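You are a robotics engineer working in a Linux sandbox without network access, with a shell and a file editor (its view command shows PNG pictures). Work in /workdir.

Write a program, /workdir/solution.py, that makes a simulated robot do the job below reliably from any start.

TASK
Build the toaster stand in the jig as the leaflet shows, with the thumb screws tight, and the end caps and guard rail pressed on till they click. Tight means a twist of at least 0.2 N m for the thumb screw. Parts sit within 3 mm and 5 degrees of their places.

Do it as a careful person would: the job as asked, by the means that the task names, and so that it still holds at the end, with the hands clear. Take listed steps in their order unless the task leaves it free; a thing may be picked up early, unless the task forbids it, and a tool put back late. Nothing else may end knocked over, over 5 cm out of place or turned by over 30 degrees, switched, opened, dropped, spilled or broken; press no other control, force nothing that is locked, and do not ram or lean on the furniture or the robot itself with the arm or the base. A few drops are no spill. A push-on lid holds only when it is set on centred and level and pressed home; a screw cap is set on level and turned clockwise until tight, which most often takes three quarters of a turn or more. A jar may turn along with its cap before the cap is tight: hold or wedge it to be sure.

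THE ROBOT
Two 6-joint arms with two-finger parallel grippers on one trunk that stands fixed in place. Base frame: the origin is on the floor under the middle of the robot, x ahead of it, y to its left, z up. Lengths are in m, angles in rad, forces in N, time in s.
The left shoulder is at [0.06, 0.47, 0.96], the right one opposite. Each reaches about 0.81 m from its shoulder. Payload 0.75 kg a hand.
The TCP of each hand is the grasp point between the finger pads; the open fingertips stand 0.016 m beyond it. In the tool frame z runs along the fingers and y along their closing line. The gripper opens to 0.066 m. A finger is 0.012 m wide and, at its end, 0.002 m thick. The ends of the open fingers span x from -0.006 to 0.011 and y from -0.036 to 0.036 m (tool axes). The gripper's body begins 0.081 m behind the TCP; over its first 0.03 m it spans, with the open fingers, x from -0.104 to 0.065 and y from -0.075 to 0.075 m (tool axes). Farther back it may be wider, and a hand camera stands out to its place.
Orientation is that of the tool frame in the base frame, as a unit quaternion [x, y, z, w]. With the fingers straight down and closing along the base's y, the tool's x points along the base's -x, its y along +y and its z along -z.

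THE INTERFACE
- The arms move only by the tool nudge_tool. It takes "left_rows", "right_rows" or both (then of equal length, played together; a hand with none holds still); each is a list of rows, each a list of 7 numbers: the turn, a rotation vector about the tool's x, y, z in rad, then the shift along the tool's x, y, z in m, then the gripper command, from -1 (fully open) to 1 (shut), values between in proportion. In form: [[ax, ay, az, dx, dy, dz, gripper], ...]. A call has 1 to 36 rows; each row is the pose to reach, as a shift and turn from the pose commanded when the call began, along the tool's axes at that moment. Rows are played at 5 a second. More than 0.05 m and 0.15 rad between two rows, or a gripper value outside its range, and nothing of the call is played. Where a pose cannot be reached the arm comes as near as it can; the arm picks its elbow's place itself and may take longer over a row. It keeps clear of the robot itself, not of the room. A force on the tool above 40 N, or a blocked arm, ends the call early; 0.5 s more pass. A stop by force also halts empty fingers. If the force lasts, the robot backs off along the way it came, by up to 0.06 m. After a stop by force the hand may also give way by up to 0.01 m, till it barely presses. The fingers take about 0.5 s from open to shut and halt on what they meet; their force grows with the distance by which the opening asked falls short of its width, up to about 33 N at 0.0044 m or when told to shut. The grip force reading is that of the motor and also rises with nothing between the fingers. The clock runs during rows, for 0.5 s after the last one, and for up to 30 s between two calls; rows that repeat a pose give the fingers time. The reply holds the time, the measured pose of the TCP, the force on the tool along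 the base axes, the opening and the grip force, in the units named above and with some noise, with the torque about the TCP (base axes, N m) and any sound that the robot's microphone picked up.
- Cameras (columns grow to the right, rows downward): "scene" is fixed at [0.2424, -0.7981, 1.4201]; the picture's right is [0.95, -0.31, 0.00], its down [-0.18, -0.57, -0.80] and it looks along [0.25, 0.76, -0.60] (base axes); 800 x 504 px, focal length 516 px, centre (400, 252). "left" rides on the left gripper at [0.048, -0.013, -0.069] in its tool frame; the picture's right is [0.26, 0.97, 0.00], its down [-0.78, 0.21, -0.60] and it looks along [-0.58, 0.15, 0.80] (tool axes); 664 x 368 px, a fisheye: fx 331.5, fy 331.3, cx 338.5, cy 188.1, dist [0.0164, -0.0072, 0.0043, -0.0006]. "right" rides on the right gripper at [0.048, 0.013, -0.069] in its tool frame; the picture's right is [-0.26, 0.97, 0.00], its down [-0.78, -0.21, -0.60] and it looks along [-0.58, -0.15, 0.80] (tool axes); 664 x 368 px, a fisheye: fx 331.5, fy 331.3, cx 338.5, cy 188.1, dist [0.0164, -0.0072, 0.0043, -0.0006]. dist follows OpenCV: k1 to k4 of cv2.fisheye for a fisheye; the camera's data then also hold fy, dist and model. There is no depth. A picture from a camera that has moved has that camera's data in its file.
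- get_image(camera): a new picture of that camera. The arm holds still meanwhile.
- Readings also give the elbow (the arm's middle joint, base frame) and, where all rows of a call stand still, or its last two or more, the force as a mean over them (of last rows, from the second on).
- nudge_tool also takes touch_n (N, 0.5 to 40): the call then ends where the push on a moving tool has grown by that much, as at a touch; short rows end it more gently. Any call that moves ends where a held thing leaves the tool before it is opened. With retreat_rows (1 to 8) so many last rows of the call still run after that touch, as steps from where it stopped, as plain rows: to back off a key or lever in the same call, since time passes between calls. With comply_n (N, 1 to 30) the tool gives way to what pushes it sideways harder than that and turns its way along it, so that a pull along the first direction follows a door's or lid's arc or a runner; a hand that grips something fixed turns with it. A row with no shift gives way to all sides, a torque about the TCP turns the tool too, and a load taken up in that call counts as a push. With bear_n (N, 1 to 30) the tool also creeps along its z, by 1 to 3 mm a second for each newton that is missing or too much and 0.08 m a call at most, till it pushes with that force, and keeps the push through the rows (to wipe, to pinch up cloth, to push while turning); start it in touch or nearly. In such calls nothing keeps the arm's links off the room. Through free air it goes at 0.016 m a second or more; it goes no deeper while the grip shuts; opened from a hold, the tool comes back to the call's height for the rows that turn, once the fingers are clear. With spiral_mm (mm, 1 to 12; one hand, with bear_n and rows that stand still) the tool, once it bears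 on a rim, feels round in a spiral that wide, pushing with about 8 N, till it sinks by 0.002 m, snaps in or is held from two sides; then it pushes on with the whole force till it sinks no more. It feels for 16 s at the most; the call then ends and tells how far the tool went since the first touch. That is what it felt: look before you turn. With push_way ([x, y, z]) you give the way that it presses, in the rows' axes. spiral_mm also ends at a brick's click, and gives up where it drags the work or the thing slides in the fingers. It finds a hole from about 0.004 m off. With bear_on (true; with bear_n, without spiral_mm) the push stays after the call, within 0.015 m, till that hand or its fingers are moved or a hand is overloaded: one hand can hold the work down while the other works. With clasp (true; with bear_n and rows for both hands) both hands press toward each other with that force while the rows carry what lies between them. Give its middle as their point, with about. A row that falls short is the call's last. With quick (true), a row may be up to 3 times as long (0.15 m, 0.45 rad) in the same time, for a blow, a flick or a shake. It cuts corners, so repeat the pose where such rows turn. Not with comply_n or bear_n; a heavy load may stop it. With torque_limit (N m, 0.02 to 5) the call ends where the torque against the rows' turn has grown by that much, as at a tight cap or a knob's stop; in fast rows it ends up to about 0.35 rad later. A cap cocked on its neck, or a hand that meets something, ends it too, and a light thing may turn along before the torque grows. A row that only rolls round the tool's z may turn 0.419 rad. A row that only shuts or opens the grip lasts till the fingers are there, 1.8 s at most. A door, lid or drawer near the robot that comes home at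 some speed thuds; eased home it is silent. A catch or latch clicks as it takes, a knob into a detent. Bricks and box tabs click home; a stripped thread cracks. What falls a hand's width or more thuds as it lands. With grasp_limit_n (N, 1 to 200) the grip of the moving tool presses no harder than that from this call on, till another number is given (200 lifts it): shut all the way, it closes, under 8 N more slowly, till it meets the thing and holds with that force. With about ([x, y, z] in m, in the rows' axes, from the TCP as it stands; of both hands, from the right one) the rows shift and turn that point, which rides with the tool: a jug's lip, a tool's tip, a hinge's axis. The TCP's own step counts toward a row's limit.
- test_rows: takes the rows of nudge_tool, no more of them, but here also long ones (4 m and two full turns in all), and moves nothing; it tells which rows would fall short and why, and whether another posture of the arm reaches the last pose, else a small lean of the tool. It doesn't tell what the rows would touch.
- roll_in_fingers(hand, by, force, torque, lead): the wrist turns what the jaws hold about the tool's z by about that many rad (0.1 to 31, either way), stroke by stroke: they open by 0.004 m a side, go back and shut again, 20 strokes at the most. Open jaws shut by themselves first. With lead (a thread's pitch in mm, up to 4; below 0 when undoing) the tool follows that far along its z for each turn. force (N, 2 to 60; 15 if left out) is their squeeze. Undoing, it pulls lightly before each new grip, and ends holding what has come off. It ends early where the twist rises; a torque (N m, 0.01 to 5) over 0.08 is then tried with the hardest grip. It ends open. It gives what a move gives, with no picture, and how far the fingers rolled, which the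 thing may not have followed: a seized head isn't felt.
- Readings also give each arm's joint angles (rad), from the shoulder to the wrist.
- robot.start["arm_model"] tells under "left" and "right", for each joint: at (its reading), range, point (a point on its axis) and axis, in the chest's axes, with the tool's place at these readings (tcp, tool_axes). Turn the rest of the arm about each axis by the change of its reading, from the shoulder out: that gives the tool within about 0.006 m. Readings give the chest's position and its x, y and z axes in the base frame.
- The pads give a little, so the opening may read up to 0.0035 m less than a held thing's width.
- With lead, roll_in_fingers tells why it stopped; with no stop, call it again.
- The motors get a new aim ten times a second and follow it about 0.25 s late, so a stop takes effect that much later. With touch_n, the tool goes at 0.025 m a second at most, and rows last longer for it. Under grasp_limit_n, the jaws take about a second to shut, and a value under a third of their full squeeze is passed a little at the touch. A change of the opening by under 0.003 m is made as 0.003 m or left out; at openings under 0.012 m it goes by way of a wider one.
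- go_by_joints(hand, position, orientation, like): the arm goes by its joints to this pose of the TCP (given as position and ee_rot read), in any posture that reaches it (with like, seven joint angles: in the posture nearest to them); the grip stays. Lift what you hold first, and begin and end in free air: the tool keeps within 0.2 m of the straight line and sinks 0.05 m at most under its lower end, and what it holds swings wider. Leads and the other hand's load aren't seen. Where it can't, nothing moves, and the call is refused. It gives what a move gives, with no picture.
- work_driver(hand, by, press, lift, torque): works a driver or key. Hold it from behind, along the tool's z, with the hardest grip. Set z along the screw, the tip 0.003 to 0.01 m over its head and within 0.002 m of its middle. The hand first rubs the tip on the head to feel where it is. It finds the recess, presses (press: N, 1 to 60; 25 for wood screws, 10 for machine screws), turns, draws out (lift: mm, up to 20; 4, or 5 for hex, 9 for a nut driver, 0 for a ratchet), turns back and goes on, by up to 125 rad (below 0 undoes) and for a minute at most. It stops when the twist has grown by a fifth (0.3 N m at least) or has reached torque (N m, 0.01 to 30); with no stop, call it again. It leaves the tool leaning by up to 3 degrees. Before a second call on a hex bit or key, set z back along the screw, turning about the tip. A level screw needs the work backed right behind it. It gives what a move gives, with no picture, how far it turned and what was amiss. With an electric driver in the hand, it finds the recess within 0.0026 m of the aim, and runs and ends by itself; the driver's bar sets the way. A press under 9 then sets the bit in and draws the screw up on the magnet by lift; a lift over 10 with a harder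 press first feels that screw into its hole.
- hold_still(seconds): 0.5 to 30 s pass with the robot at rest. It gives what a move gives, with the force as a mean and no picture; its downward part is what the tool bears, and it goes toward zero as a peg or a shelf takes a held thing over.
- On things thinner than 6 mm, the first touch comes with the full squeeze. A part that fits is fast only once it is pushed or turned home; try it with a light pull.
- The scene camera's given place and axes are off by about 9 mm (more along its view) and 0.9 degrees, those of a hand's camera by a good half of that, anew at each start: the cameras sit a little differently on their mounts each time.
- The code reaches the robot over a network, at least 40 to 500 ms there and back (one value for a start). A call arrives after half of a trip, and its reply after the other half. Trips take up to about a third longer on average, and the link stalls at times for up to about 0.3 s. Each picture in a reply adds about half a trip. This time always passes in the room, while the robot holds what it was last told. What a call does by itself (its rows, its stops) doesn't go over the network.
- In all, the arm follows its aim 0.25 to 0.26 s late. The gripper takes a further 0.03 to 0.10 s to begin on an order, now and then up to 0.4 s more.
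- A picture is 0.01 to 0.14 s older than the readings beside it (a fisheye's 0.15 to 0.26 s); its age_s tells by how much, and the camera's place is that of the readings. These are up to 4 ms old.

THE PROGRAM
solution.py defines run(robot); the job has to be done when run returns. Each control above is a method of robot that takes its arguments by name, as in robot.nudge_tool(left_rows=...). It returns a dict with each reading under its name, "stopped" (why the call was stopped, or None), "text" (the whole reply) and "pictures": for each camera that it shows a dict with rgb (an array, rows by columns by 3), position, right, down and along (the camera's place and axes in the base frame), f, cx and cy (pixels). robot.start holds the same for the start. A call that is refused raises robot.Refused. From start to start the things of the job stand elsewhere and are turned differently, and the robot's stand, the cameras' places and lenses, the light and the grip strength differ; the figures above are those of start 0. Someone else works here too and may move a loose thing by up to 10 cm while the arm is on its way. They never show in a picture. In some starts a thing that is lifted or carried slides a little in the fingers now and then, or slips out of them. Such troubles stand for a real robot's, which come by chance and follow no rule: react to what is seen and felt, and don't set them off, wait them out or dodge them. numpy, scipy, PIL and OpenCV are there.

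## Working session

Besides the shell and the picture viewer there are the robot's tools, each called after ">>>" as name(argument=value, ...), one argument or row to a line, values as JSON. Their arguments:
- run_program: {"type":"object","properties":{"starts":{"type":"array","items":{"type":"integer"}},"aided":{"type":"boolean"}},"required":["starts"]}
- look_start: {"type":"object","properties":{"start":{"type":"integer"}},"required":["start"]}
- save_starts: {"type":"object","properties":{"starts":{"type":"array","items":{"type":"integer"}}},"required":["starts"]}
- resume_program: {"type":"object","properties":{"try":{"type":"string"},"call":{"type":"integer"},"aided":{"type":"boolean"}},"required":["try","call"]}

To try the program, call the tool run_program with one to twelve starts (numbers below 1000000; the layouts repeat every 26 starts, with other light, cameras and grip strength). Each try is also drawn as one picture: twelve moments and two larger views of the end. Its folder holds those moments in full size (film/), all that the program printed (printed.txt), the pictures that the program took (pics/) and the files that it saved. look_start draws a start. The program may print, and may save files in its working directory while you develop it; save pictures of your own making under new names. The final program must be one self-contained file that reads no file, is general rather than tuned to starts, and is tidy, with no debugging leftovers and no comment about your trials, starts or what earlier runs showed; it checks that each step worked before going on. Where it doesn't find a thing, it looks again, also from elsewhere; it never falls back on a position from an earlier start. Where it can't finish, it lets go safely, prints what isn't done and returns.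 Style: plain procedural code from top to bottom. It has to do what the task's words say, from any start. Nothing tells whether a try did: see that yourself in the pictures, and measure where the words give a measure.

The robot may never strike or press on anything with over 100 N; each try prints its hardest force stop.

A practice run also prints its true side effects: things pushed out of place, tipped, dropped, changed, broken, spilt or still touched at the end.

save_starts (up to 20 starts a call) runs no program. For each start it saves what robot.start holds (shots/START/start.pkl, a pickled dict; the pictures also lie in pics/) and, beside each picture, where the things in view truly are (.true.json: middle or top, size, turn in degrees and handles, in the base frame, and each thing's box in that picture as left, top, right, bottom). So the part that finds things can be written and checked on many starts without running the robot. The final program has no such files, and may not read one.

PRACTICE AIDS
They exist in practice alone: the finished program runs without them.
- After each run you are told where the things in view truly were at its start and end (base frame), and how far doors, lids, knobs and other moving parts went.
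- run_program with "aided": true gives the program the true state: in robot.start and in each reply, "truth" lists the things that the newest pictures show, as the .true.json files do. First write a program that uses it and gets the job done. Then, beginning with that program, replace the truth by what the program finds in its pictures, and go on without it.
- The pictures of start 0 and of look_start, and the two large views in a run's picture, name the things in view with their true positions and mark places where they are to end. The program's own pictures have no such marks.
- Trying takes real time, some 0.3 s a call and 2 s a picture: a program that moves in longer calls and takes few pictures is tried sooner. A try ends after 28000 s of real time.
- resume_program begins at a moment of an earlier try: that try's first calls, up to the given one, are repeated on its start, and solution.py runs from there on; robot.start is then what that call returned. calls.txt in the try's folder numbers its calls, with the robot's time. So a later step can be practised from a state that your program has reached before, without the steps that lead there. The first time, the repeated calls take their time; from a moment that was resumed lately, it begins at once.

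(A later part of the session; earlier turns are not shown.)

```bash
cd /workdir && cat src/c_vision.py src/d_arms.py
```

```text
# ---------------------------------------------------------------- pictures

MAPS, NUMBERS = {}, itertools.count()


def project(view, local):
    """Pixels of points given in the camera's frame."""
    if view.dist is None:
        flat = local[..., :2] / np.maximum(local[..., 2:], 1e-3)
    else:
        r = np.sqrt(local[..., :1] ** 2 + local[..., 1:2] ** 2) + 1e-9
        angle = np.arctan2(r, local[..., 2:])
        a2 = np.minimum(angle, 1.4) ** 2
        k = view.dist.tolist()
        flat = local[..., :2] * (angle / r * (1 + a2 * (k[0] + a2 * (k[1] + a2 * (k[2] + a2 * k[3])))))
    return flat * view.focal.astype(flat.dtype) + view.centre.astype(flat.dtype)


def pixels_of(view, points):
    return project(view, (np.asarray(points) - view.pose[:3, 3]) @ view.pose[:3, :3])


def rays_of(view, pixels):
    flat = (np.atleast_2d(pixels).astype(float) - view.centre) / view.focal
    if view.dist is None:
        local = unit(np.column_stack([flat, np.ones(len(flat))]))
    else:
        r = np.maximum(np.linalg.norm(flat, axis=1), 1e-9)
        angle, k = r.copy(), view.dist
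        for _ in range(4):
            a2 = angle ** 2
            angle = r / (1 + a2 * (k[0] + a2 * (k[1] + a2 * (k[2] + a2 * k[3]))))
        local = np.column_stack([flat * (np.sin(angle) / r)[:, None], np.cos(angle)])
    return local @ view.pose[:3, :3].T


def in_picture(view, pixels, border=3):
    h, w = view.rgb.shape[:2]
    inside = (pixels > border).all(-1) & (pixels[..., 0] < w - 1 - border) & (pixels[..., 1] < h - 1 - border)
    if view.dist is not None:
        inside &= np.linalg.norm((pixels - view.centre) / view.focal, axis=-1) < 1.06
    return inside


def read_at(image, pixels):
    shape_in = pixels.shape[:-1]
    flat = pixels.reshape(-1, 2).astype(np.float32)
    count = len(flat)
    flat = np.vstack([flat, np.zeros((-count % 512 + 512, 2), np.float32)]).reshape(-1, 512, 2)
    out = cv2.remap(image, flat, None, cv2.INTER_LINEAR, borderMode=cv2.BORDER_REPLICATE)
    return out.reshape(-1, *image.shape[2:])[:count].reshape(*shape_in, *image.shape[2:])


def make_view(camera, picture):
    fisheye = picture.get("model") == "fisheye"
    view = Record(camera=camera, rgb=np.asarray(picture["rgb"]), number=next(NUMBERS),
                  focal=np.array([picture["f"], picture.get("fy", picture["f"])], float),
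                  centre=np.array([picture["cx"], picture["cy"]], float),
                  dist=np.array(picture["dist"], float) if fisheye else None,
                  pose=pose(picture["position"], axes_from(picture["along"], picture["down"])))
    if not fisheye:
        view.centre -= 0.5
    return view


def kept(make):
    """Keep the latest maps that a function has made of pictures."""
    def fetch(view, *details):
        key = (make, view.number, *details)
        MAPS[key] = MAPS.pop(key) if key in MAPS else make(view, *details)
        while sum(maps.nbytes for maps in MAPS.values()) > 100e6:
            del MAPS[next(iter(MAPS))]
        return MAPS[key]
    return fetch


def packed(maps, blur=0):
    """Maps in hundredths; blurred ones need only every second pixel."""
    return np.array([np.round((m[::2, ::2] if blur > 1 else m) * 100).astype(np.int8) for m in maps])


def blurred(image, blur):
    return cv2.GaussianBlur(image.astype(np.float32), (0, 0), blur)


@kept
def image_of(view):
    return blurred(view.rgb, 0.7)


def contrast(slope, level):
    """Edge strength from 0 to 1; the same step counts for more in the dark."""
    power = (slope ** 2).mean(-1)
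    return power / (power + (0.9 + 0.022 * level) ** 2)


def ramp(value, low, high):
    return np.clip((value - low) / (high - low), 0, 1)


@kept
def thin_edges(view):
    """For eight directions, the strength of the edges that run that way, in hundredths."""
    image = image_of(view)
    gx, gy = (cv2.Sobel(image, cv2.CV_32F, a, 1 - a, scale=1 / 8) for a in (1, 0))
    xx, yy, xy = (cv2.transform(product, np.full((1, 3), 1 / 3)) for product in (gx * gx, gy * gy, gx * gy))
    angle, size = 0.5 * np.arctan2(2 * xy, xx - yy), np.sqrt(xx + yy)
    grid = np.stack(np.meshgrid(np.arange(size.shape[1]), np.arange(size.shape[0])), -1).astype(np.float32)
    way = np.stack([np.cos(angle), np.sin(angle)], -1)
    ridge = size > 0.5
    for sign in SIDES:
        ridge &= size >= cv2.remap(size, grid + sign * way, None, cv2.INTER_LINEAR)
    strength = contrast(size[ridge, None] * 0.7, image[ridge].mean(-1))
    maps = np.zeros((8, *size.shape), np.int8)
    maps[:, ridge] = packed(strength * np.cos(angle[ridge] - np.arange(8)[:, None] * np.pi / 8) ** 16)
    return maps


@kept
def edge_maps(view, blur):
    """For eight directions, how near each pixel is to an edge that runs that way; about 0 on average."""
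    near = [np.minimum(blurred(thin, blur) * 0.025 * blur, 1) for thin in thin_edges(view)]
    return packed((m - 0.7 * cv2.blur(m, (int(8 * blur + 9),) * 2) for m in near), blur)


@kept
def tone_maps(view, blur):
    """For each tone, how well each pixel has it; steel has no colour and is known by its edges."""
    if blur:
        return packed((blurred(m, blur) / 100 for m in tone_maps(view, 0)), blur)
    image = blurred(view.rgb, 1)
    level, logs = cv2.transform(image, np.full((1, 3), 1 / 3)), np.log(image + 8)
    red, yellow = logs[..., 0] - logs[..., 1], logs[..., 1] - logs[..., 2]
    few = np.stack([red, yellow, level], -1)[::5, ::5].reshape(-1, 3)
    few = few[few[:, 2] >= np.percentile(few[:, 2], 60)]
    colour = np.hypot(few[:, 0], few[:, 1])
    pale = np.median(few[colour <= max(0.2, np.percentile(colour, 20))], 0)
    red, yellow, level = red - pale[0], yellow - pale[1], level / max(pale[2], 1)
    lit, colour = ramp(level, 0.12, 0.2), np.hypot(red, yellow)
    edges = np.minimum(blurred(thin_edges(view).sum(0), 2) / 32, 1)
    maps = {"dark": ramp(level, 0.62, 0.42) * ramp(colour, 0.32, 0.2),
            "orange": ramp(red, 0.27, 0.37) * ramp(yellow, 0.15, 0.3) * lit,
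            "teal": ramp(red, -0.15, -0.3) * lit,
            "brass": ramp(yellow - 1.6 * np.maximum(red, 0.05), 0.08, 0.18) * lit,
            "white": ramp(colour, 0.2, 0.1) * ramp(level, 0.45, 0.65) * np.minimum(blurred(edges, 5) * 4, 1),
            "steel": edges,
            "wood": ramp(red, 0.04, 0.1) * ramp(red, 0.34, 0.27) * ramp(yellow, 0.1, 0.18) * lit}
    return packed(maps.get(tone, 0 * level) for tone in TONES)


def look_up(make, view, blur, layer, pixels):
    maps, pixels = make(view, blur), pixels / 2 if blur > 1 else pixels
    u = np.clip(pixels[..., 0] + 0.5, 0, maps.shape[2] - 1).astype(np.int32)
    v = np.clip(pixels[..., 1] + 0.5, 0, maps.shape[1] - 1).astype(np.int32)
    return maps.ravel()[(layer * maps.shape[1] + v) * maps.shape[2] + u] * np.float32(0.01)


def outline(view, form, T, blockers=None, fingers=None, spacing=3.0, hulls=True):
    """The visible edge points of a placed shape, with their pixels and how these move with it."""
    eye = view.pose[:3, 3]
    to = form.points - carry(inverse(T), eye)
    distance = np.linalg.norm(to, axis=1)
    left, right = (to * form.left).sum(1) / distance, (to * form.right).sum(1) / distance
    rim = left * right < 0
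    keep = rim | ((left < -0.05) & (right < -0.05) & ~form.smooth)
    across = np.linalg.norm(np.cross(to, form.tangents), axis=1) / distance
    keep &= form.rank < form.pitch * across / distance * view.focal[0] / spacing
    index = np.nonzero(keep)[0]
    points = carry(T, form.points[index])
    local = (points - eye) @ view.pose[:3, :3]
    pixels = project(view, local)
    keep = in_picture(view, pixels) & (local[:, 2] > 0.01)
    for pieces, margin in ((blockers, -0.15 * MM), (fingers, 0.8 * MM)):
        if pieces is not None and keep.any():
            keep[keep] = ~hidden(eye, points[keep], pieces, margin)
    index, points, local, pixels = index[keep], points[keep], local[keep], pixels[keep]
    slope = np.stack([project(view, local + 1e-5 * axis) - pixels for axis in view.pose[:3, :3]], -1) / 1e-5
    along = unit(np.einsum("nij,nj->ni", slope, form.tangents[index] @ T[:3, :3].T))
    normal = np.column_stack([-along[:, 1], along[:, 0]])
    outward = np.einsum("nij,nj->ni", slope, (form.left + form.right)[index] @ T[:3, :3].T)
    normal *= np.where((normal * outward).sum(1) < 0, -1, 1)[:, None]
    lever = (points - T[:3, 3])[:, None, :]
    motion = np.concatenate([np.cross(lever, slope), slope], -1)
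    return Record(index=index, points=points, pixels=pixels, normal=normal, motion=motion, slope=slope,
                  rate=np.einsum("ni,nij->nj", normal, motion), rim=rim[index], tone=form.tone[index])


def find_edges(view, line, reach):
    """For each point of an outline the few strongest edges across it: their offsets and strengths."""
    offsets = np.arange(-reach - 1, reach + 1.25, 0.5)
    along = np.column_stack([-line.normal[:, 1], line.normal[:, 0]])[:, None]
    at = line.pixels[:, None] + offsets[None, :, None] * line.normal[:, None]
    colours = sum(read_at(image_of(view), at + side * along) for side in (-1, 0, 1)) / 3
    slope = colours[:, 2:] - colours[:, :-2]
    size = np.sqrt((slope ** 2).mean(-1))
    strength = contrast(slope, colours[:, 1:-1].mean(-1))
    dark = (line.tone == TONES.index("dark")) & line.rim
    strength *= np.where(dark[:, None] & (slope.sum(-1) < 0), 0.25, 1)
    coloured = TONE_WEIGHTS[line.tone] > 1
    inside = look_up(tone_maps, view, 0, line.tone[:, None], at[:, 1:-1] - 2.5 * line.normal[:, None]) if coloured.any() else 0
    strength *= np.where(coloured[:, None], 0.15 + 0.85 * inside, 1)
    before, middle, after = size[:, :-2], size[:, 1:-1], size[:, 2:]
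    strength = np.where((middle >= before) & (middle > after), strength[:, 1:-1], 0)
    place = offsets[2:-2] + 0.25 * (before - after) / np.minimum(before - 2 * middle + after, -1e-6)
    best = np.argsort(-strength, 1)[:, :4]
    line.found = np.clip(np.take_along_axis(place, best, 1), -reach - 1, reach + 1)
    line.strength = np.take_along_axis(strength, best, 1)


def pull_of(line, shift, blur):
    """Where the edges near each point draw it, and how firmly."""
    near = line.strength * np.exp(-0.5 * ((line.found - shift[:, None]) / blur) ** 2)
    total = near.sum(1)
    return (near * line.found).sum(1) / np.maximum(total, 1e-9), total / (total + 0.25)


def map_score(view, line, pixels, blur):
    layer = np.round(np.arctan2(line.normal[:, 1], line.normal[:, 0]) / (np.pi / 8)).astype(int) % 8
    score = look_up(edge_maps, view, blur, layer, pixels) @ np.where(line.rim, 1.0, 0.6)
    weight = TONE_WEIGHTS[line.tone] * line.rim
    pixels, across, tone = pixels[:, weight > 0], (blur + 1) * line.normal[weight > 0], line.tone[weight > 0]
    inside, outside = (look_up(tone_maps, view, blur, tone, pixels + side * across) for side in SIDES)
    return score + (inside - 0.6 * outside) @ weight[weight > 0]


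def search(sights, spread, count=1500):
    """The step, drawn from a spread, that lays the outlines best on their pictures' edges.

    A sight is a view, an outline and the matrix that maps the step to that outline's own step.
    """
    sights = [(view, line, line.motion @ M) for view, line, M in sights if len(line.index)]
    if not sights:
        return np.zeros(len(spread))
    values, vectors = np.linalg.eigh(spread)
    root = vectors * np.sqrt(np.maximum(values, 0))
    moves = [(motion @ root).astype(np.float32) for _, _, motion in sights]
    every = np.concatenate(moves).reshape(-1, len(spread))
    sizes, ways = np.linalg.eigh(every.T @ every / len(every) * 2)
    sizes = np.sqrt(np.maximum(sizes, 1e-9))
    total = sum(len(line.index) for _, line, _ in sights)
    tries = np.vstack([np.zeros(len(spread)), RANDOM.normal(size=(count, len(spread))) * 1.2])
    blurs = [b for b in (8, 4, 2) if b < sizes.max() * 0.7] + [2, 1, 1]
    for blur in blurs:
        score = -0.5 * (tries ** 2).sum(1) * (0.01 * total + 0.3)
        for (view, line, _), move in zip(sights, moves):
            pixels = line.pixels.astype(np.float32) + np.tensordot(tries.astype(np.float32), move, (1, 2))
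            score += map_score(view, line, pixels, blur)
        best = tries[np.argsort(-score)[:count // 40]]
        jitter = RANDOM.normal(size=(count // 2, len(spread))) * np.minimum(0.6, 0.6 * blur / sizes) @ ways.T
        tries = np.vstack([best, best[(RANDOM.random(count // 2) ** 2 * len(best)).astype(int)] + jitter])
    return root @ best[0]


# ---------------------------------------------------------------- the arms

LOW = np.array([-3.0, -1.7, 0.42, -2.6, 0.15, -3.0])
HIGH = np.array([3.0, 1.24, 3.05, 2.6, 2.16, 3.0])
UPPER_ARM = np.array([0.0596, 0, 0.3])
FOREARM, HAND_LENGTH = 0.3, 0.2


def spin(angle, axis):
    """Turns by one or many angles about y (axis 1) or z (axis 2)."""
    R = np.zeros(np.shape(angle) + (3, 3))
    i, j = (axis + 1) % 3, (axis + 2) % 3
    R[..., axis, axis] = 1
    R[..., i, i] = R[..., j, j] = np.cos(angle)
    R[..., j, i] = np.sin(angle)
    R[..., i, j] = -np.sin(angle)
    return R


def chain(arm, q, shoulder):
    """The links of an arm for one or many sets of joint angles."""
    q = np.asarray(q)
    upper = spin(arm.sign * q[..., 0], 2) @ spin(q[..., 1], 1)
    fore = upper @ spin(q[..., 2], 1)
    bent = fore @ spin(arm.sign * q[..., 3], 2) @ spin(q[..., 4], 1)
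    elbow = shoulder + upper @ UPPER_ARM
    wrist = elbow + FOREARM * fore[..., 2]
    tool = np.zeros(q.shape[:-1] + (4, 4))
    tool[..., :3, :3] = bent @ spin(arm.sign * q[..., 5], 2)
    tool[..., :3, 3] = wrist + HAND_LENGTH * bent[..., 2]
    tool[..., 3, 3] = 1
    axes = [arm.sign * Z + 0 * elbow, upper[..., 1], upper[..., 1], arm.sign * fore[..., 2], bent[..., 1],
            arm.sign * bent[..., 2]]
    points = [shoulder + 0 * elbow] * 2 + [elbow] + [wrist] * 3
    return Record(upper=upper, fore=fore, shoulder=shoulder, elbow=elbow, wrist=wrist, tool=tool,
                  axes=np.stack(axes, -2), points=np.stack(points, -2))


def joint_rates(links):
    """How the tool turns and shifts with each joint."""
    return np.vstack([links.axes.T, np.cross(links.axes, links.tool[:3, 3] - links.points).T])


def joints_for(arm, T, shoulder):
    """Joint angles for one or many poses of the tool; a pose out of reach gets a negative elbow angle."""
    w = T[..., :3, 3] - HAND_LENGTH * T[..., :3, 2] - shoulder
    upper = norm(UPPER_ARM)
    cosine = ((w ** 2).sum(-1) - upper ** 2 - FOREARM ** 2) / (2 * upper * FOREARM)
    bend = np.arccos(np.clip(cosine, -1, 1))
    crook = np.arctan2(UPPER_ARM[0], UPPER_ARM[2])
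    waist = np.arctan2(w[..., 1], w[..., 0])
    lean = np.arctan2(np.hypot(w[..., 0], w[..., 1]), w[..., 2]) - crook
    lean -= np.arctan2(FOREARM * np.sin(bend), upper + FOREARM * np.cos(bend))
    M = np.swapaxes(spin(waist, 2) @ spin(lean + bend + crook, 1), -1, -2) @ T[..., :3, :3]
    return np.stack([arm.sign * waist, lean, np.where(cosine > 1, 1 - cosine, bend + crook),
                     arm.sign * np.arctan2(M[..., 1, 2], M[..., 0, 2]), np.arccos(np.clip(M[..., 2, 2], -1, 1)),
                     arm.sign * np.arctan2(M[..., 2, 1], -M[..., 2, 0])], -1)


def weight_torques(links, load):
    """The torques that the links' weights and a load at the fingers put on the joints."""
    along = links.tool[..., :3, 2]
    masses = [(1, 0.79, links.shoulder + 0.68 * (links.elbow - links.shoulder)),
              (2, 0.73, links.elbow + 0.63 * (links.wrist - links.elbow)),
              (4, 0.76, links.wrist + 0.09 * along), (4, load, links.tool[..., :3, 3])]
    total = 0
    for last, mass, centre in masses:
        lever = np.cross(centre[..., None, :] - links.points, -Z)
        total = total + 9.81 * mass * (lever * links.axes).sum(-1) * (np.arange(6) <= last)
    return total


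# The errors of an arm: offsets of its joints, their give under weight, the shift of its shoulder,
# and a small turn and shift of the tool that fades and comes anew as the arm moves.
OFFSETS, GIVE, SHIFT, DRIFT = slice(0, 6), slice(6, 12), slice(12, 15), slice(15, 21)
DRIFT_SIZE = np.array([0.15 * DEG] * 3 + [0.7 * MM] * 3)
ERROR_SIZE = np.concatenate([np.array([1.2, 1, 1.2, 2.5, 2.5, 3]) * DEG, np.array([0, 0.1, 0.2, 0.3, 0.3, 0]) * DEG,
                             [7 * MM] * 3, DRIFT_SIZE])


def load_of(arm):
    return arm.held.mass if arm.held else 0.0


def joint_errors(arm, q):
    return arm.errors[OFFSETS] + arm.errors[GIVE] * weight_torques(chain(arm, q, arm.shoulder), load_of(arm))


def true_shoulder(arm):
    return arm.shoulder + arm.errors[SHIFT]


def true_links(arm, q=None):
    """The links where they truly are at these readings of the joints, by default the present ones."""
    q = arm.q if q is None else q
    links = chain(arm, q + joint_errors(arm, q), true_shoulder(arm))
    links.tool[..., :3, :3] = turn(arm.errors[DRIFT][:3]) @ links.tool[..., :3, :3]
    links.tool[..., :3, 3] += arm.errors[DRIFT][3:]
    return links


def readings_for(arm, T):
    """The readings of the joints at which the tool truly has these poses."""
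    T = np.array(T)
    T[..., :3, :3] = turn(-arm.errors[DRIFT][:3]) @ T[..., :3, :3]
    T[..., :3, 3] -= arm.errors[DRIFT][3:]
    q = joints_for(arm, T, true_shoulder(arm))
    return q - joint_errors(arm, q)


def leeway(q):
    """How far joint angles are from the nearest limit; negative beyond it."""
    return np.minimum(q - LOW, HIGH - q).min(-1)


def read_joints(arm, reading):
    """The joint angles, made sharper by the finer readings of the tool's pose."""
    q = np.delete(reading[arm.name + "_joint angles"], 2).astype(float)
    links = chain(arm, q, arm.shoulder)
    tool = pose(reading[arm.name + "_position"], Rotation.from_quat(reading[arm.name + "_ee_rot"]).as_matrix())
    weight = np.array([1.0] * 3 + [7.0] * 3)
    rates = joint_rates(links) * weight[:, None]
    return q + np.linalg.solve(rates.T @ rates + np.eye(6), rates.T @ (weight * step_between(links.tool, tool)))
```

```bash
cd /workdir && cat src/e_world.py src/f_plan.py
```

```text
# ---------------------------------------------------------------- what is known of the room
# One Kalman filter holds the errors of the arms, the mounts of the cameras and the poses of the things.

world = Record(robot=None, reading=None, arms={}, cameras={}, bodies=[], things=[], walls=[], seats=[],
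               spread=np.zeros((0, 0)))
MASSES = {"frame": 0.3, "brace": 0.1, "shelf": 0.5, "rail": 0.05}


def size_of(turn_deg, shift_mm):
    """Spread of a pose from its turns about and shifts along the base's axes."""
    return np.diag(np.concatenate([np.broadcast_to(turn_deg, 3) * DEG, np.broadcast_to(shift_mm, 3) * MM]) ** 2)


def enrol(body, spread):
    n = len(world.spread)
    body.slot = slice(n, n + len(spread))
    world.spread = np.pad(world.spread, (0, len(spread)))
    world.spread[body.slot, body.slot] = spread
    world.bodies.append(body)
    return body


def add_thing(kind, T, spread):
    thing = Record(kind=kind, form=FORMS[kind], pose=T, parent=None, mass=MASSES.get(kind, 0.02), done=False,
                   fit=0.0, name=f"{kind} {1 + len(things_of(kind))}")
    world.things.append(thing)
    return enrol(thing, spread)


def things_of(kind):
    return [thing for thing in world.things if thing.kind == kind]


def place(body):
    """A body's pose in the base frame."""
    if body.kind == "hand":
        return body.pose
    return body.pose if body.parent is None else place(body.parent) @ body.pose


def rates_of(body):
    """How a body's pose in the base frame changes with the filter's state."""
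    J = np.zeros((6, len(world.spread)))
    if body.kind == "hand":
        links = true_links(body)
        joints = joint_rates(links)
        J[:, body.slot] = np.hstack([joints, joints * weight_torques(links, load_of(body)), np.eye(6)[:, 3:], np.eye(6)])
    elif body.parent is None:
        J[:, body.slot] = np.eye(6)
    else:
        parent = place(body.parent)
        J = step_at(parent[:3, 3], place(body)[:3, 3]) @ rates_of(body.parent)
        J[:, body.slot] = both(parent[:3, :3])
    return J


def rates_between(body, other):
    """How a body's pose changes with the state as seen from another body, in the base's axes."""
    return rates_of(body) - step_at(place(other)[:3, 3], place(body)[:3, 3]) @ rates_of(other)


def attach(thing, parent):
    """From now on the thing moves with this body, or with none."""
    T = place(thing)
    frame = np.eye(4) if parent is None else place(parent)
    change = np.eye(len(world.spread))
    change[thing.slot] = both(frame[:3, :3].T) @ (rates_of(thing) if parent is None else rates_between(thing, parent))
    world.spread = change @ world.spread @ change.T
    thing.pose, thing.parent = inverse(frame) @ T, parent


def loosen(thing, spread, about=None):
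    """The thing may have moved by this much, about its origin or another point."""
    M = np.eye(6) if about is None else step_at(about, place(thing)[:3, 3])
    if thing.parent is not None:
        M = both(place(thing.parent)[:3, :3].T) @ M
    world.spread[thing.slot, thing.slot] += M @ spread @ M.T


def set_place(thing, T, spread, parent=None):
    """Forget what was known of the thing's pose and start from this one."""
    thing.pose, thing.parent = T if parent is None else inverse(place(parent)) @ T, parent
    world.spread[thing.slot, :] = world.spread[:, thing.slot] = 0
    loosen(thing, spread)


def correct(change):
    for body in world.bodies:
        if body.kind == "hand":
            body.errors = body.errors + change[body.slot]
            body.pose = true_links(body).tool
        else:
            body.pose = moved(body.pose, change[body.slot])


def learn(rates, miss, noise):
    """Take in that rates times the state's error is found to be the miss."""
    shared = world.spread @ rates.T
    gain = shared @ np.linalg.inv(rates @ shared + noise)
    world.spread = world.spread - gain @ shared.T
    correct(gain @ miss)


def set_joints(arm, q):
    fade = np.exp(-norm((q - arm.q) * (1, 1, 0.7, 0.4, 0.4, 0.2)) / 0.6)
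    drift = slice(arm.slot.start + DRIFT.start, arm.slot.stop)
    world.spread[drift, :] *= fade
    world.spread[:, drift] *= fade
    world.spread[drift, drift] += np.diag((1 - fade ** 2) * DRIFT_SIZE ** 2)
    arm.errors[DRIFT] *= fade
    arm.q = q
    arm.pose = true_links(arm).tool


def take_reading(reading):
    world.reading = reading
    for arm in world.arms.values():
        set_joints(arm, read_joints(arm, reading))
        arm.opening = reading[arm.name + "_opening"]


def set_up(robot):
    start = robot.start
    world.robot, world.bodies, world.things, world.spread = robot, [], [], np.zeros((0, 0))
    for name, sign in zip(HANDS, SIDES):
        shoulder = np.round(np.add(start["chest position"], start["arm_model"][name]["point"][1]), 3)
        arm = Record(kind="hand", name=name, sign=sign, shoulder=shoulder, errors=np.zeros(len(ERROR_SIZE)), held=None,
                     grip=-1.0)
        arm.q = arm.aim = read_joints(arm, start)
        world.arms[name] = enrol(arm, np.diag(ERROR_SIZE ** 2))
    take_reading(start)
    for name in (*HANDS, "scene"):
        T, arm = make_view(name, start["pictures"][name]).pose, world.arms.get(name)
        camera = Record(kind="camera", parent=arm, pose=T if arm is None else inverse(arm.pose) @ T)
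        world.cameras[name] = enrol(camera, size_of(0.45, 4.5) if arm else size_of(0.8, 10))


def other_arm(arm):
    return world.arms[HANDS[arm.name == "left"]]


def finger_place(arm, side):
    return arm.pose @ pose((0, side * 0.4875 * arm.opening, 0))


def hulls_of(arm):
    links = true_links(arm)
    return [(FINGER_HULLS[side], finger_place(arm, side)) for side in SIDES] + [
        (FORMS["hand"], arm.pose), (FORMS["link"], pose(links.elbow, links.fore)),
        (FORMS["link"], pose(links.shoulder, axes_from(links.elbow - links.shoulder, links.upper[:, 1])))]


def arm_hulls():
    return gather([placed for arm in world.arms.values() for placed in hulls_of(arm)])


def thing_hulls():
    return gather([(thing.form, place(thing)) for thing in world.things])


# ---------------------------------------------------------------- fitting shapes to pictures

def lay_on(views, form, T, spread, blockers):
    """Lay a shape on the edges of pictures, from a pose with a known spread.

    Gives the step from that pose, what the edges tell of it, how well they fit (0 to 1) and the points' count.
    """
    def outlines(step, spacing):
        lines = [outline(view, form, moved(T, step), blockers, view.hulls, spacing) for view in views]
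        return [(view, line) for view, line in zip(views, lines) if len(line.index) > 5]

    step = np.zeros(6)
    seen = outlines(step, 4)
    if not seen:
        return step, np.zeros((6, 6)), 0.0, 0
    rates = np.vstack([line.rate for _, line in seen])
    doubt = np.sqrt(((rates @ spread) * rates).sum(1).mean())
    if doubt > 2.5:
        sparse = outlines(step, 4 * max(1, len(rates) / 150))
        step = search([(view, line, np.eye(6)) for view, line in sparse], spread, 3000 if doubt > 8 else 1200)
        seen = outlines(step, 4)
        if not seen:
            return step, np.zeros((6, 6)), 0.0, 0
        rates = np.vstack([line.rate for _, line in seen])
    for view, line in seen:
        find_edges(view, line, 6)
    edges = Record(found=np.vstack([line.found for _, line in seen]),
                   strength=np.vstack([line.strength for _, line in seen]))
    begun = step
    for blur in (2.5, 2.5, 2, 2, 1.5, 1.5, 1, 1, 0.8, 0.8):
        aim, weight = pull_of(edges, rates @ (step - begun), min(blur, 0.8 + doubt))
        told = rates.T @ (rates * weight[:, None]) / (1 + blur ** 2)
        pull = rates.T @ (weight * (aim + rates @ begun)) / (1 + blur ** 2)
        step = spread @ np.linalg.solve(np.eye(6) + told @ spread, pull)
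    return step, told, float(weight.mean() / 0.8), len(weight)


def refresh(view):
    """Place the view's camera and the arms as they were when it was taken, by what is known now."""
    for arm, (q, opening) in zip(world.arms.values(), view.arms):
        set_joints(arm, q)
        arm.opening = opening
    view.pose, view.hulls = place(world.cameras[view.camera]), arm_hulls()


def measure(view, body, form, T, blockers, least_fit=0.55):
    """Fit a shape that moves with a body to a picture, and take the result into the filter."""
    camera = world.cameras[view.camera]
    refresh(view)
    if blockers is None:
        view.hulls = None
    rates = step_at(place(body)[:3, 3], T[:3, 3]) @ rates_between(body, camera)
    middle = carry(T, form.corners.mean(0))
    slack = 0.15 + 0.7 * norm(middle - view.pose[:3, 3])
    M = step_at(middle, T[:3, 3])
    shared = world.spread @ rates.T
    spread = rates @ shared + M @ size_of(slack * MM / np.ptp(form.corners, axis=0).max() / DEG, slack) @ M.T
    step, told, fit, count = lay_on([view], form, T, spread, blockers)
    if fit >= least_fit and count >= 12:
        world.spread = world.spread - shared @ told @ np.linalg.solve(np.eye(6) + spread @ told, shared.T)
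        world.spread = (world.spread + world.spread.T) / 2
        correct(shared @ np.linalg.solve(spread, step))
    return fit, count


def measure_fingers(view):
    arm = world.arms[view.camera]
    for side in SIDES * 2:
        measure(view, arm, FINGER_LINES[side], finger_place(arm, side), None)
    refresh(view)


def measure_things(view, things):
    """Fit the things to a picture, the surest first."""
    view.fits = {}
    for thing in sorted(things, key=lambda t: np.trace(world.spread[t.slot, t.slot][3:, 3:]) - 1e-9 * len(t.form.rank)):
        view.fits[thing.name] = measure(view, thing, thing.form, place(thing), thing_hulls())
    refresh(view)


def picture_of(camera, reply=None):
    view = make_view(camera, (reply or world.robot.get_image(camera=camera))["pictures"][camera])
    view.arms = [(arm.q, arm.opening) for arm in world.arms.values()]
    refresh(view)
    return view


def look(camera, things=None):
    view = picture_of(camera)
    measure_things(view, world.things if things is None else things)
    return view


# ---------------------------------------------------------------- keeping clear

FAR, HEAVY = 0.04, 0.15
HOLDING_TORQUES = np.array([0.5, 0.2, 0.4])


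def finger_balls():
    """Balls (x, y, z, radius) that fill the finger on the side of +y, with its tip at y = 0."""
    balls, z = [], 15.0
    while z > -78:
        back, front, inner, outer = (np.interp(-z, (-16, 37, 50, 81), values) for values in (
            (-1.5, -18.6, -23, -25), (9.4, 19.8, 29.5, 24), (0, 5.3, 6, 6), (2.1, 24, 28, 34)))
        r = (outer - inner) / 2
        balls += [(x, inner + r, z, r) for x in np.linspace(back + r, front - r, 4 if z > 5 else 3)]
        z -= max(3, 1.3 * r)
    return np.array(balls) * MM


def body_balls(sign):
    balls = [(x, y, -96, 16) for x in (-15, 15) for y in np.linspace(-60, 60, 7)]
    balls += [(x, y, z, 17) for x in (-89, -68) for y in (-8, 8) for z in (-101, -120)]
    balls += [(-45, 0, -120, 24), (0, 0, -135, 38), (0, 0, -170, 38), (0, 0, -205, 42)]
    balls += [(54, 14 * sign, -77, 17), (40, 14 * sign, -95, 14)]
    return np.array(balls, float) * MM


FINGER_BALLS = finger_balls()


def hand_balls(arm, opening):
    finger = FINGER_BALLS + (0, opening / 2, 0, 0)
    return np.vstack([finger, finger * (1, -1, 1, 1), body_balls(arm.sign)])


def placed_balls(T, balls):
    centres = balls[:, :3] @ np.swapaxes(T[..., :3, :3], -1, -2) + T[..., None, :3, 3]
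    return np.concatenate([centres, np.broadcast_to(balls[:, 3:], centres.shape[:-1] + (1,))], -1)


def link_balls(links):
    share = np.linspace(0, 0.85, 6)[:, None]
    fore = links.elbow[..., None, :] + share * (links.wrist - links.elbow)[..., None, :]
    return np.concatenate([fore, np.full(fore.shape[:-1] + (1,), 0.042)], -1)


def gaps_to(balls, placed):
    """Distance of each ball from the nearest of some placed shapes, up to FAR."""
    centres, radii = np.ascontiguousarray(balls[:, :3].T, np.float32), balls[:, 3].astype(np.float32)
    gaps = np.full(len(balls), FAR, np.float32)
    if not len(balls):
        return gaps
    low, high = centres.min(1) - radii.max() - FAR, centres.max(1) + radii.max() + FAR
    for form, T in placed:
        middle, half = carry(T, (form.low + form.high) / 2), (form.high - form.low) / 2
        if (np.abs(middle - (low + high) / 2) > (high - low) / 2 + np.abs(T[:3, :3]) @ half).any():
            continue
        local = T[:3, :3].T.astype(np.float32) @ (centres - T[:3, 3:].astype(np.float32))
        x, y, z = (np.abs(local[k] - float(form.low[k] + half[k])) - float(half[k]) for k in range(3))
        near = np.nonzero(np.maximum(np.maximum(x, y), z) < radii + gaps)[0]
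        if len(near):
            rounding = form.boxes[:, 6:]
            x, y, z = (np.abs(local[k, near] - form.boxes[:, k, None]) - form.boxes[:, 3 + k, None] for k in range(3))
            flat = box_gap(x + rounding, y + rounding) - rounding
            gaps[near] = np.minimum(gaps[near], box_gap(flat, z).min(0) - radii[near])
    return gaps


def box_gap(a, b):
    """Distance from a corner, given the distances beyond its two sides."""
    return np.sqrt(np.maximum(a, 0) ** 2 + np.maximum(b, 0) ** 2) + np.minimum(np.maximum(a, b), 0)


def gap_to(balls, form, T):
    return gaps_to(balls, [(form, T)])


def room_gap(balls, placed):
    """For each set of balls, its least distance from the table and some placed shapes."""
    flat = balls.reshape(-1, 4)
    return np.minimum(flat[:, 2] - flat[:, 3] - TABLE, gaps_to(flat, placed)).reshape(balls.shape[:-1]).min(-1)


def ball_gap(balls, others):
    """For each set of balls, its least distance from some other balls."""
    flat = balls.reshape(-1, 4)
    gaps = np.full(len(flat), FAR)
    low, high = (others[:, :3] - others[:, 3:]).min(0) - FAR, (others[:, :3] + others[:, 3:]).max(0) + FAR
    near = ((flat[:, :3] + flat[:, 3:] > low) & (flat[:, :3] - flat[:, 3:] < high)).all(1)
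    if near.any():
        gaps[near] = (cdist(flat[near, :3], others[:, :3]) - others[:, 3]).min(1) - flat[near, 3]
    return np.minimum(gaps.reshape(balls.shape[:-1]).min(-1), FAR)


def in_hand(thing):
    while thing is not None and thing.kind != "hand":
        thing = thing.parent
    return thing


def obstacles(skip=(), walls=True):
    placed = [(thing.form, place(thing)) for thing in world.things if not any(thing is other for other in skip)]
    return placed + world.walls + [(FORMS["stand"], np.eye(4))] if walls else placed


def arm_balls(arm, links, opening):
    return np.concatenate([placed_balls(links.tool, hand_balls(arm, opening)), link_balls(links)], -2)


def arm_gap(arm, q, opening=None):
    """For one or many sets of joint angles, how near the arm and its load come to anything."""
    links, other = true_links(arm, q), other_arm(arm)
    balls = arm_balls(arm, links, arm.opening if opening is None else opening)
    if arm.held:
        balls = np.concatenate([balls, placed_balls(links.tool @ arm.held.pose, arm.held.form.balls)], -2)
    gap = room_gap(balls, obstacles([arm.held]))
    others = arm_balls(other, true_links(other), other.opening) + (0, 0, 0, 0.008)
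    gap = np.minimum(gap, ball_gap(balls, np.vstack([others[:2 * len(FINGER_BALLS):5], others[2 * len(FINGER_BALLS):]])))
    return np.minimum(gap, links.tool[..., 0, 3] - 0.18)


def weight_cost(thing, poses, grips):
    """How near the thing's weight comes to twisting it out of each grip."""
    lever = (inverse(grips) @ np.append(thing.form.centre, 1))[..., :3]
    torques = 9.81 * thing.mass * np.cross(lever, (poses @ grips)[..., 2, :3])
    return ((torques / HOLDING_TORQUES) ** 2).sum(-1)


def least_bend(mass):
    """With the elbow straighter than this, friction and a load together read as a force that stops the arm."""
    return 4.4 * mass - 0.6


def joint_span(a, b):
    return np.linalg.norm((a - b) * (0.6, 0.5, 0.35, 0.15, 0.2, 0.13), axis=-1)


def joint_line(a, b, pitch):
    return a + np.linspace(0, 1, int(joint_span(a, b) / pitch) + 2)[1:, None] * (b - a)


def waypoints(arm, goal, count):
    """Joint angles strewn round both ends of a way and between them, the later ones farther; a heavy load stays level."""
    share = np.clip(RANDOM.uniform(-0.7, 1.7, (count, 1)), 0, 1)
    load = pose(carry(arm.held.pose, arm.held.form.centre)) if arm.held else np.eye(4)
    poses = true_links(arm, arm.q + share * (goal - arm.q)).tool @ load
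    size = np.linspace(0.5, 1, count)[:, None] * np.maximum(RANDOM.uniform(-0.3, 1, (count, 5)), 0)
    poses[:, :3, 3] += 0.15 * size[:, :1] * RANDOM.normal(size=(count, 3)) * (1, 1, 0.5) + size[:, 1:3] @ [-0.3 * X, 0.4 * Z]
    turns = RANDOM.normal(size=(count, 3)) * (size[:, 3:] @ [(0.6, 0.6, 0), 1.3 * Z])
    if load_of(arm) > HEAVY:
        turns[:, :2] = 0.3 * turns[:, :2] + np.cross(poses[:, :3, :3] @ arm.pose[2, :3], Z)[:, :2]
    for part in ((1, 1, 0), Z):
        poses[:, :3, :3] = Rotation.from_rotvec(turns * part).as_matrix() @ poses[:, :3, :3]
    return np.clip(readings_for(arm, poses @ inverse(load)), LOW + 0.1, HIGH - 0.1)


def shortened(corners, is_clear):
    """A way with its corners cut where there is room."""
    for attempt in range(30):
        if attempt % 10 == 0:
            for k in reversed(range(1, len(corners) - 1)):
                if is_clear(corners[k - 1], corners[k + 1]):
                    del corners[k]
        elif attempt < 20 and len(corners) > 2:
            i, k = np.sort(RANDOM.choice(len(corners) - 1, 2, replace=False))
            a, b = (corners[n] + RANDOM.random() * (corners[n + 1] - corners[n]) for n in (i, k))
            if is_clear(a, b):
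                corners[i + 1:k + 1] = [a, b]
    return corners


def burdens(arm, q):
    """How much a load twists in the grip and strains the arm, and how far it leans from how it is now."""
    tools = chain(arm, q, arm.shoulder).tool
    twist = weight_cost(arm.held, tools @ arm.held.pose, inverse(arm.held.pose))
    lean = np.arccos(np.clip(tools[:, 2, :3] @ arm.pose[2, :3], -1, 1))
    return np.column_stack([twist / 0.35, (least_bend(arm.held.mass) - q[:, 2]) / 0.05, lean / (35 * DEG)])


def route(arm, goal, wanted, patience):
    """Joint angles that lead to the goal clear of everything and easy on a heavy load, or None."""
    start = arm.q
    ends = arm_gap(arm, np.array([start, goal]))
    bearable = 1 + np.maximum(burdens(arm, np.array([start, goal])).max(0), 0) if load_of(arm) > HEAVY else None

    def is_free(q):
        needed = np.minimum(ends[0] + 4 * wanted * joint_span(q, start), ends[1] + 4 * wanted * joint_span(q, goal)) - 3 * MM
        free = arm_gap(arm, q) >= np.minimum(needed, wanted)
        return free if bearable is None else free & (burdens(arm, q) < bearable).all(1)

    def is_clear(a, b):
        line = joint_line(a, b, 0.012)
        return (len(line) < 8 or is_free(line[2::5]).all()) and is_free(line).all()

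    def grow(tree, target):
        """Stretch a tree of ways toward a target as far as there is room; True if it gets there."""
        way = tree[np.argmin(joint_span(np.array([way[-1] for way in tree]), target))]
        line = joint_line(way[-1], target, 0.012)
        for part in np.array_split(line, len(line) // 8 + 1):
            free = np.cumprod(is_free(part)).sum()
            if free:
                tree.append(way + [part[free - 1]])
            if free < len(part):
                return False
        return True

    if is_clear(start, goal):
        return [goal]
    trees = [[[start]], [[goal]]]
    for targets in np.array_split(waypoints(arm, goal, patience), patience // 40):
        for target in targets[is_free(targets)]:
            for first, second in (trees, trees[::-1]):
                size = len(first)
                grow(first, target)
                if len(first) > size and grow(second, first[-1][-1]):
                    return shortened(trees[0][-1] + trees[1][-1][-2::-1], is_clear)[1:]
    return None
```

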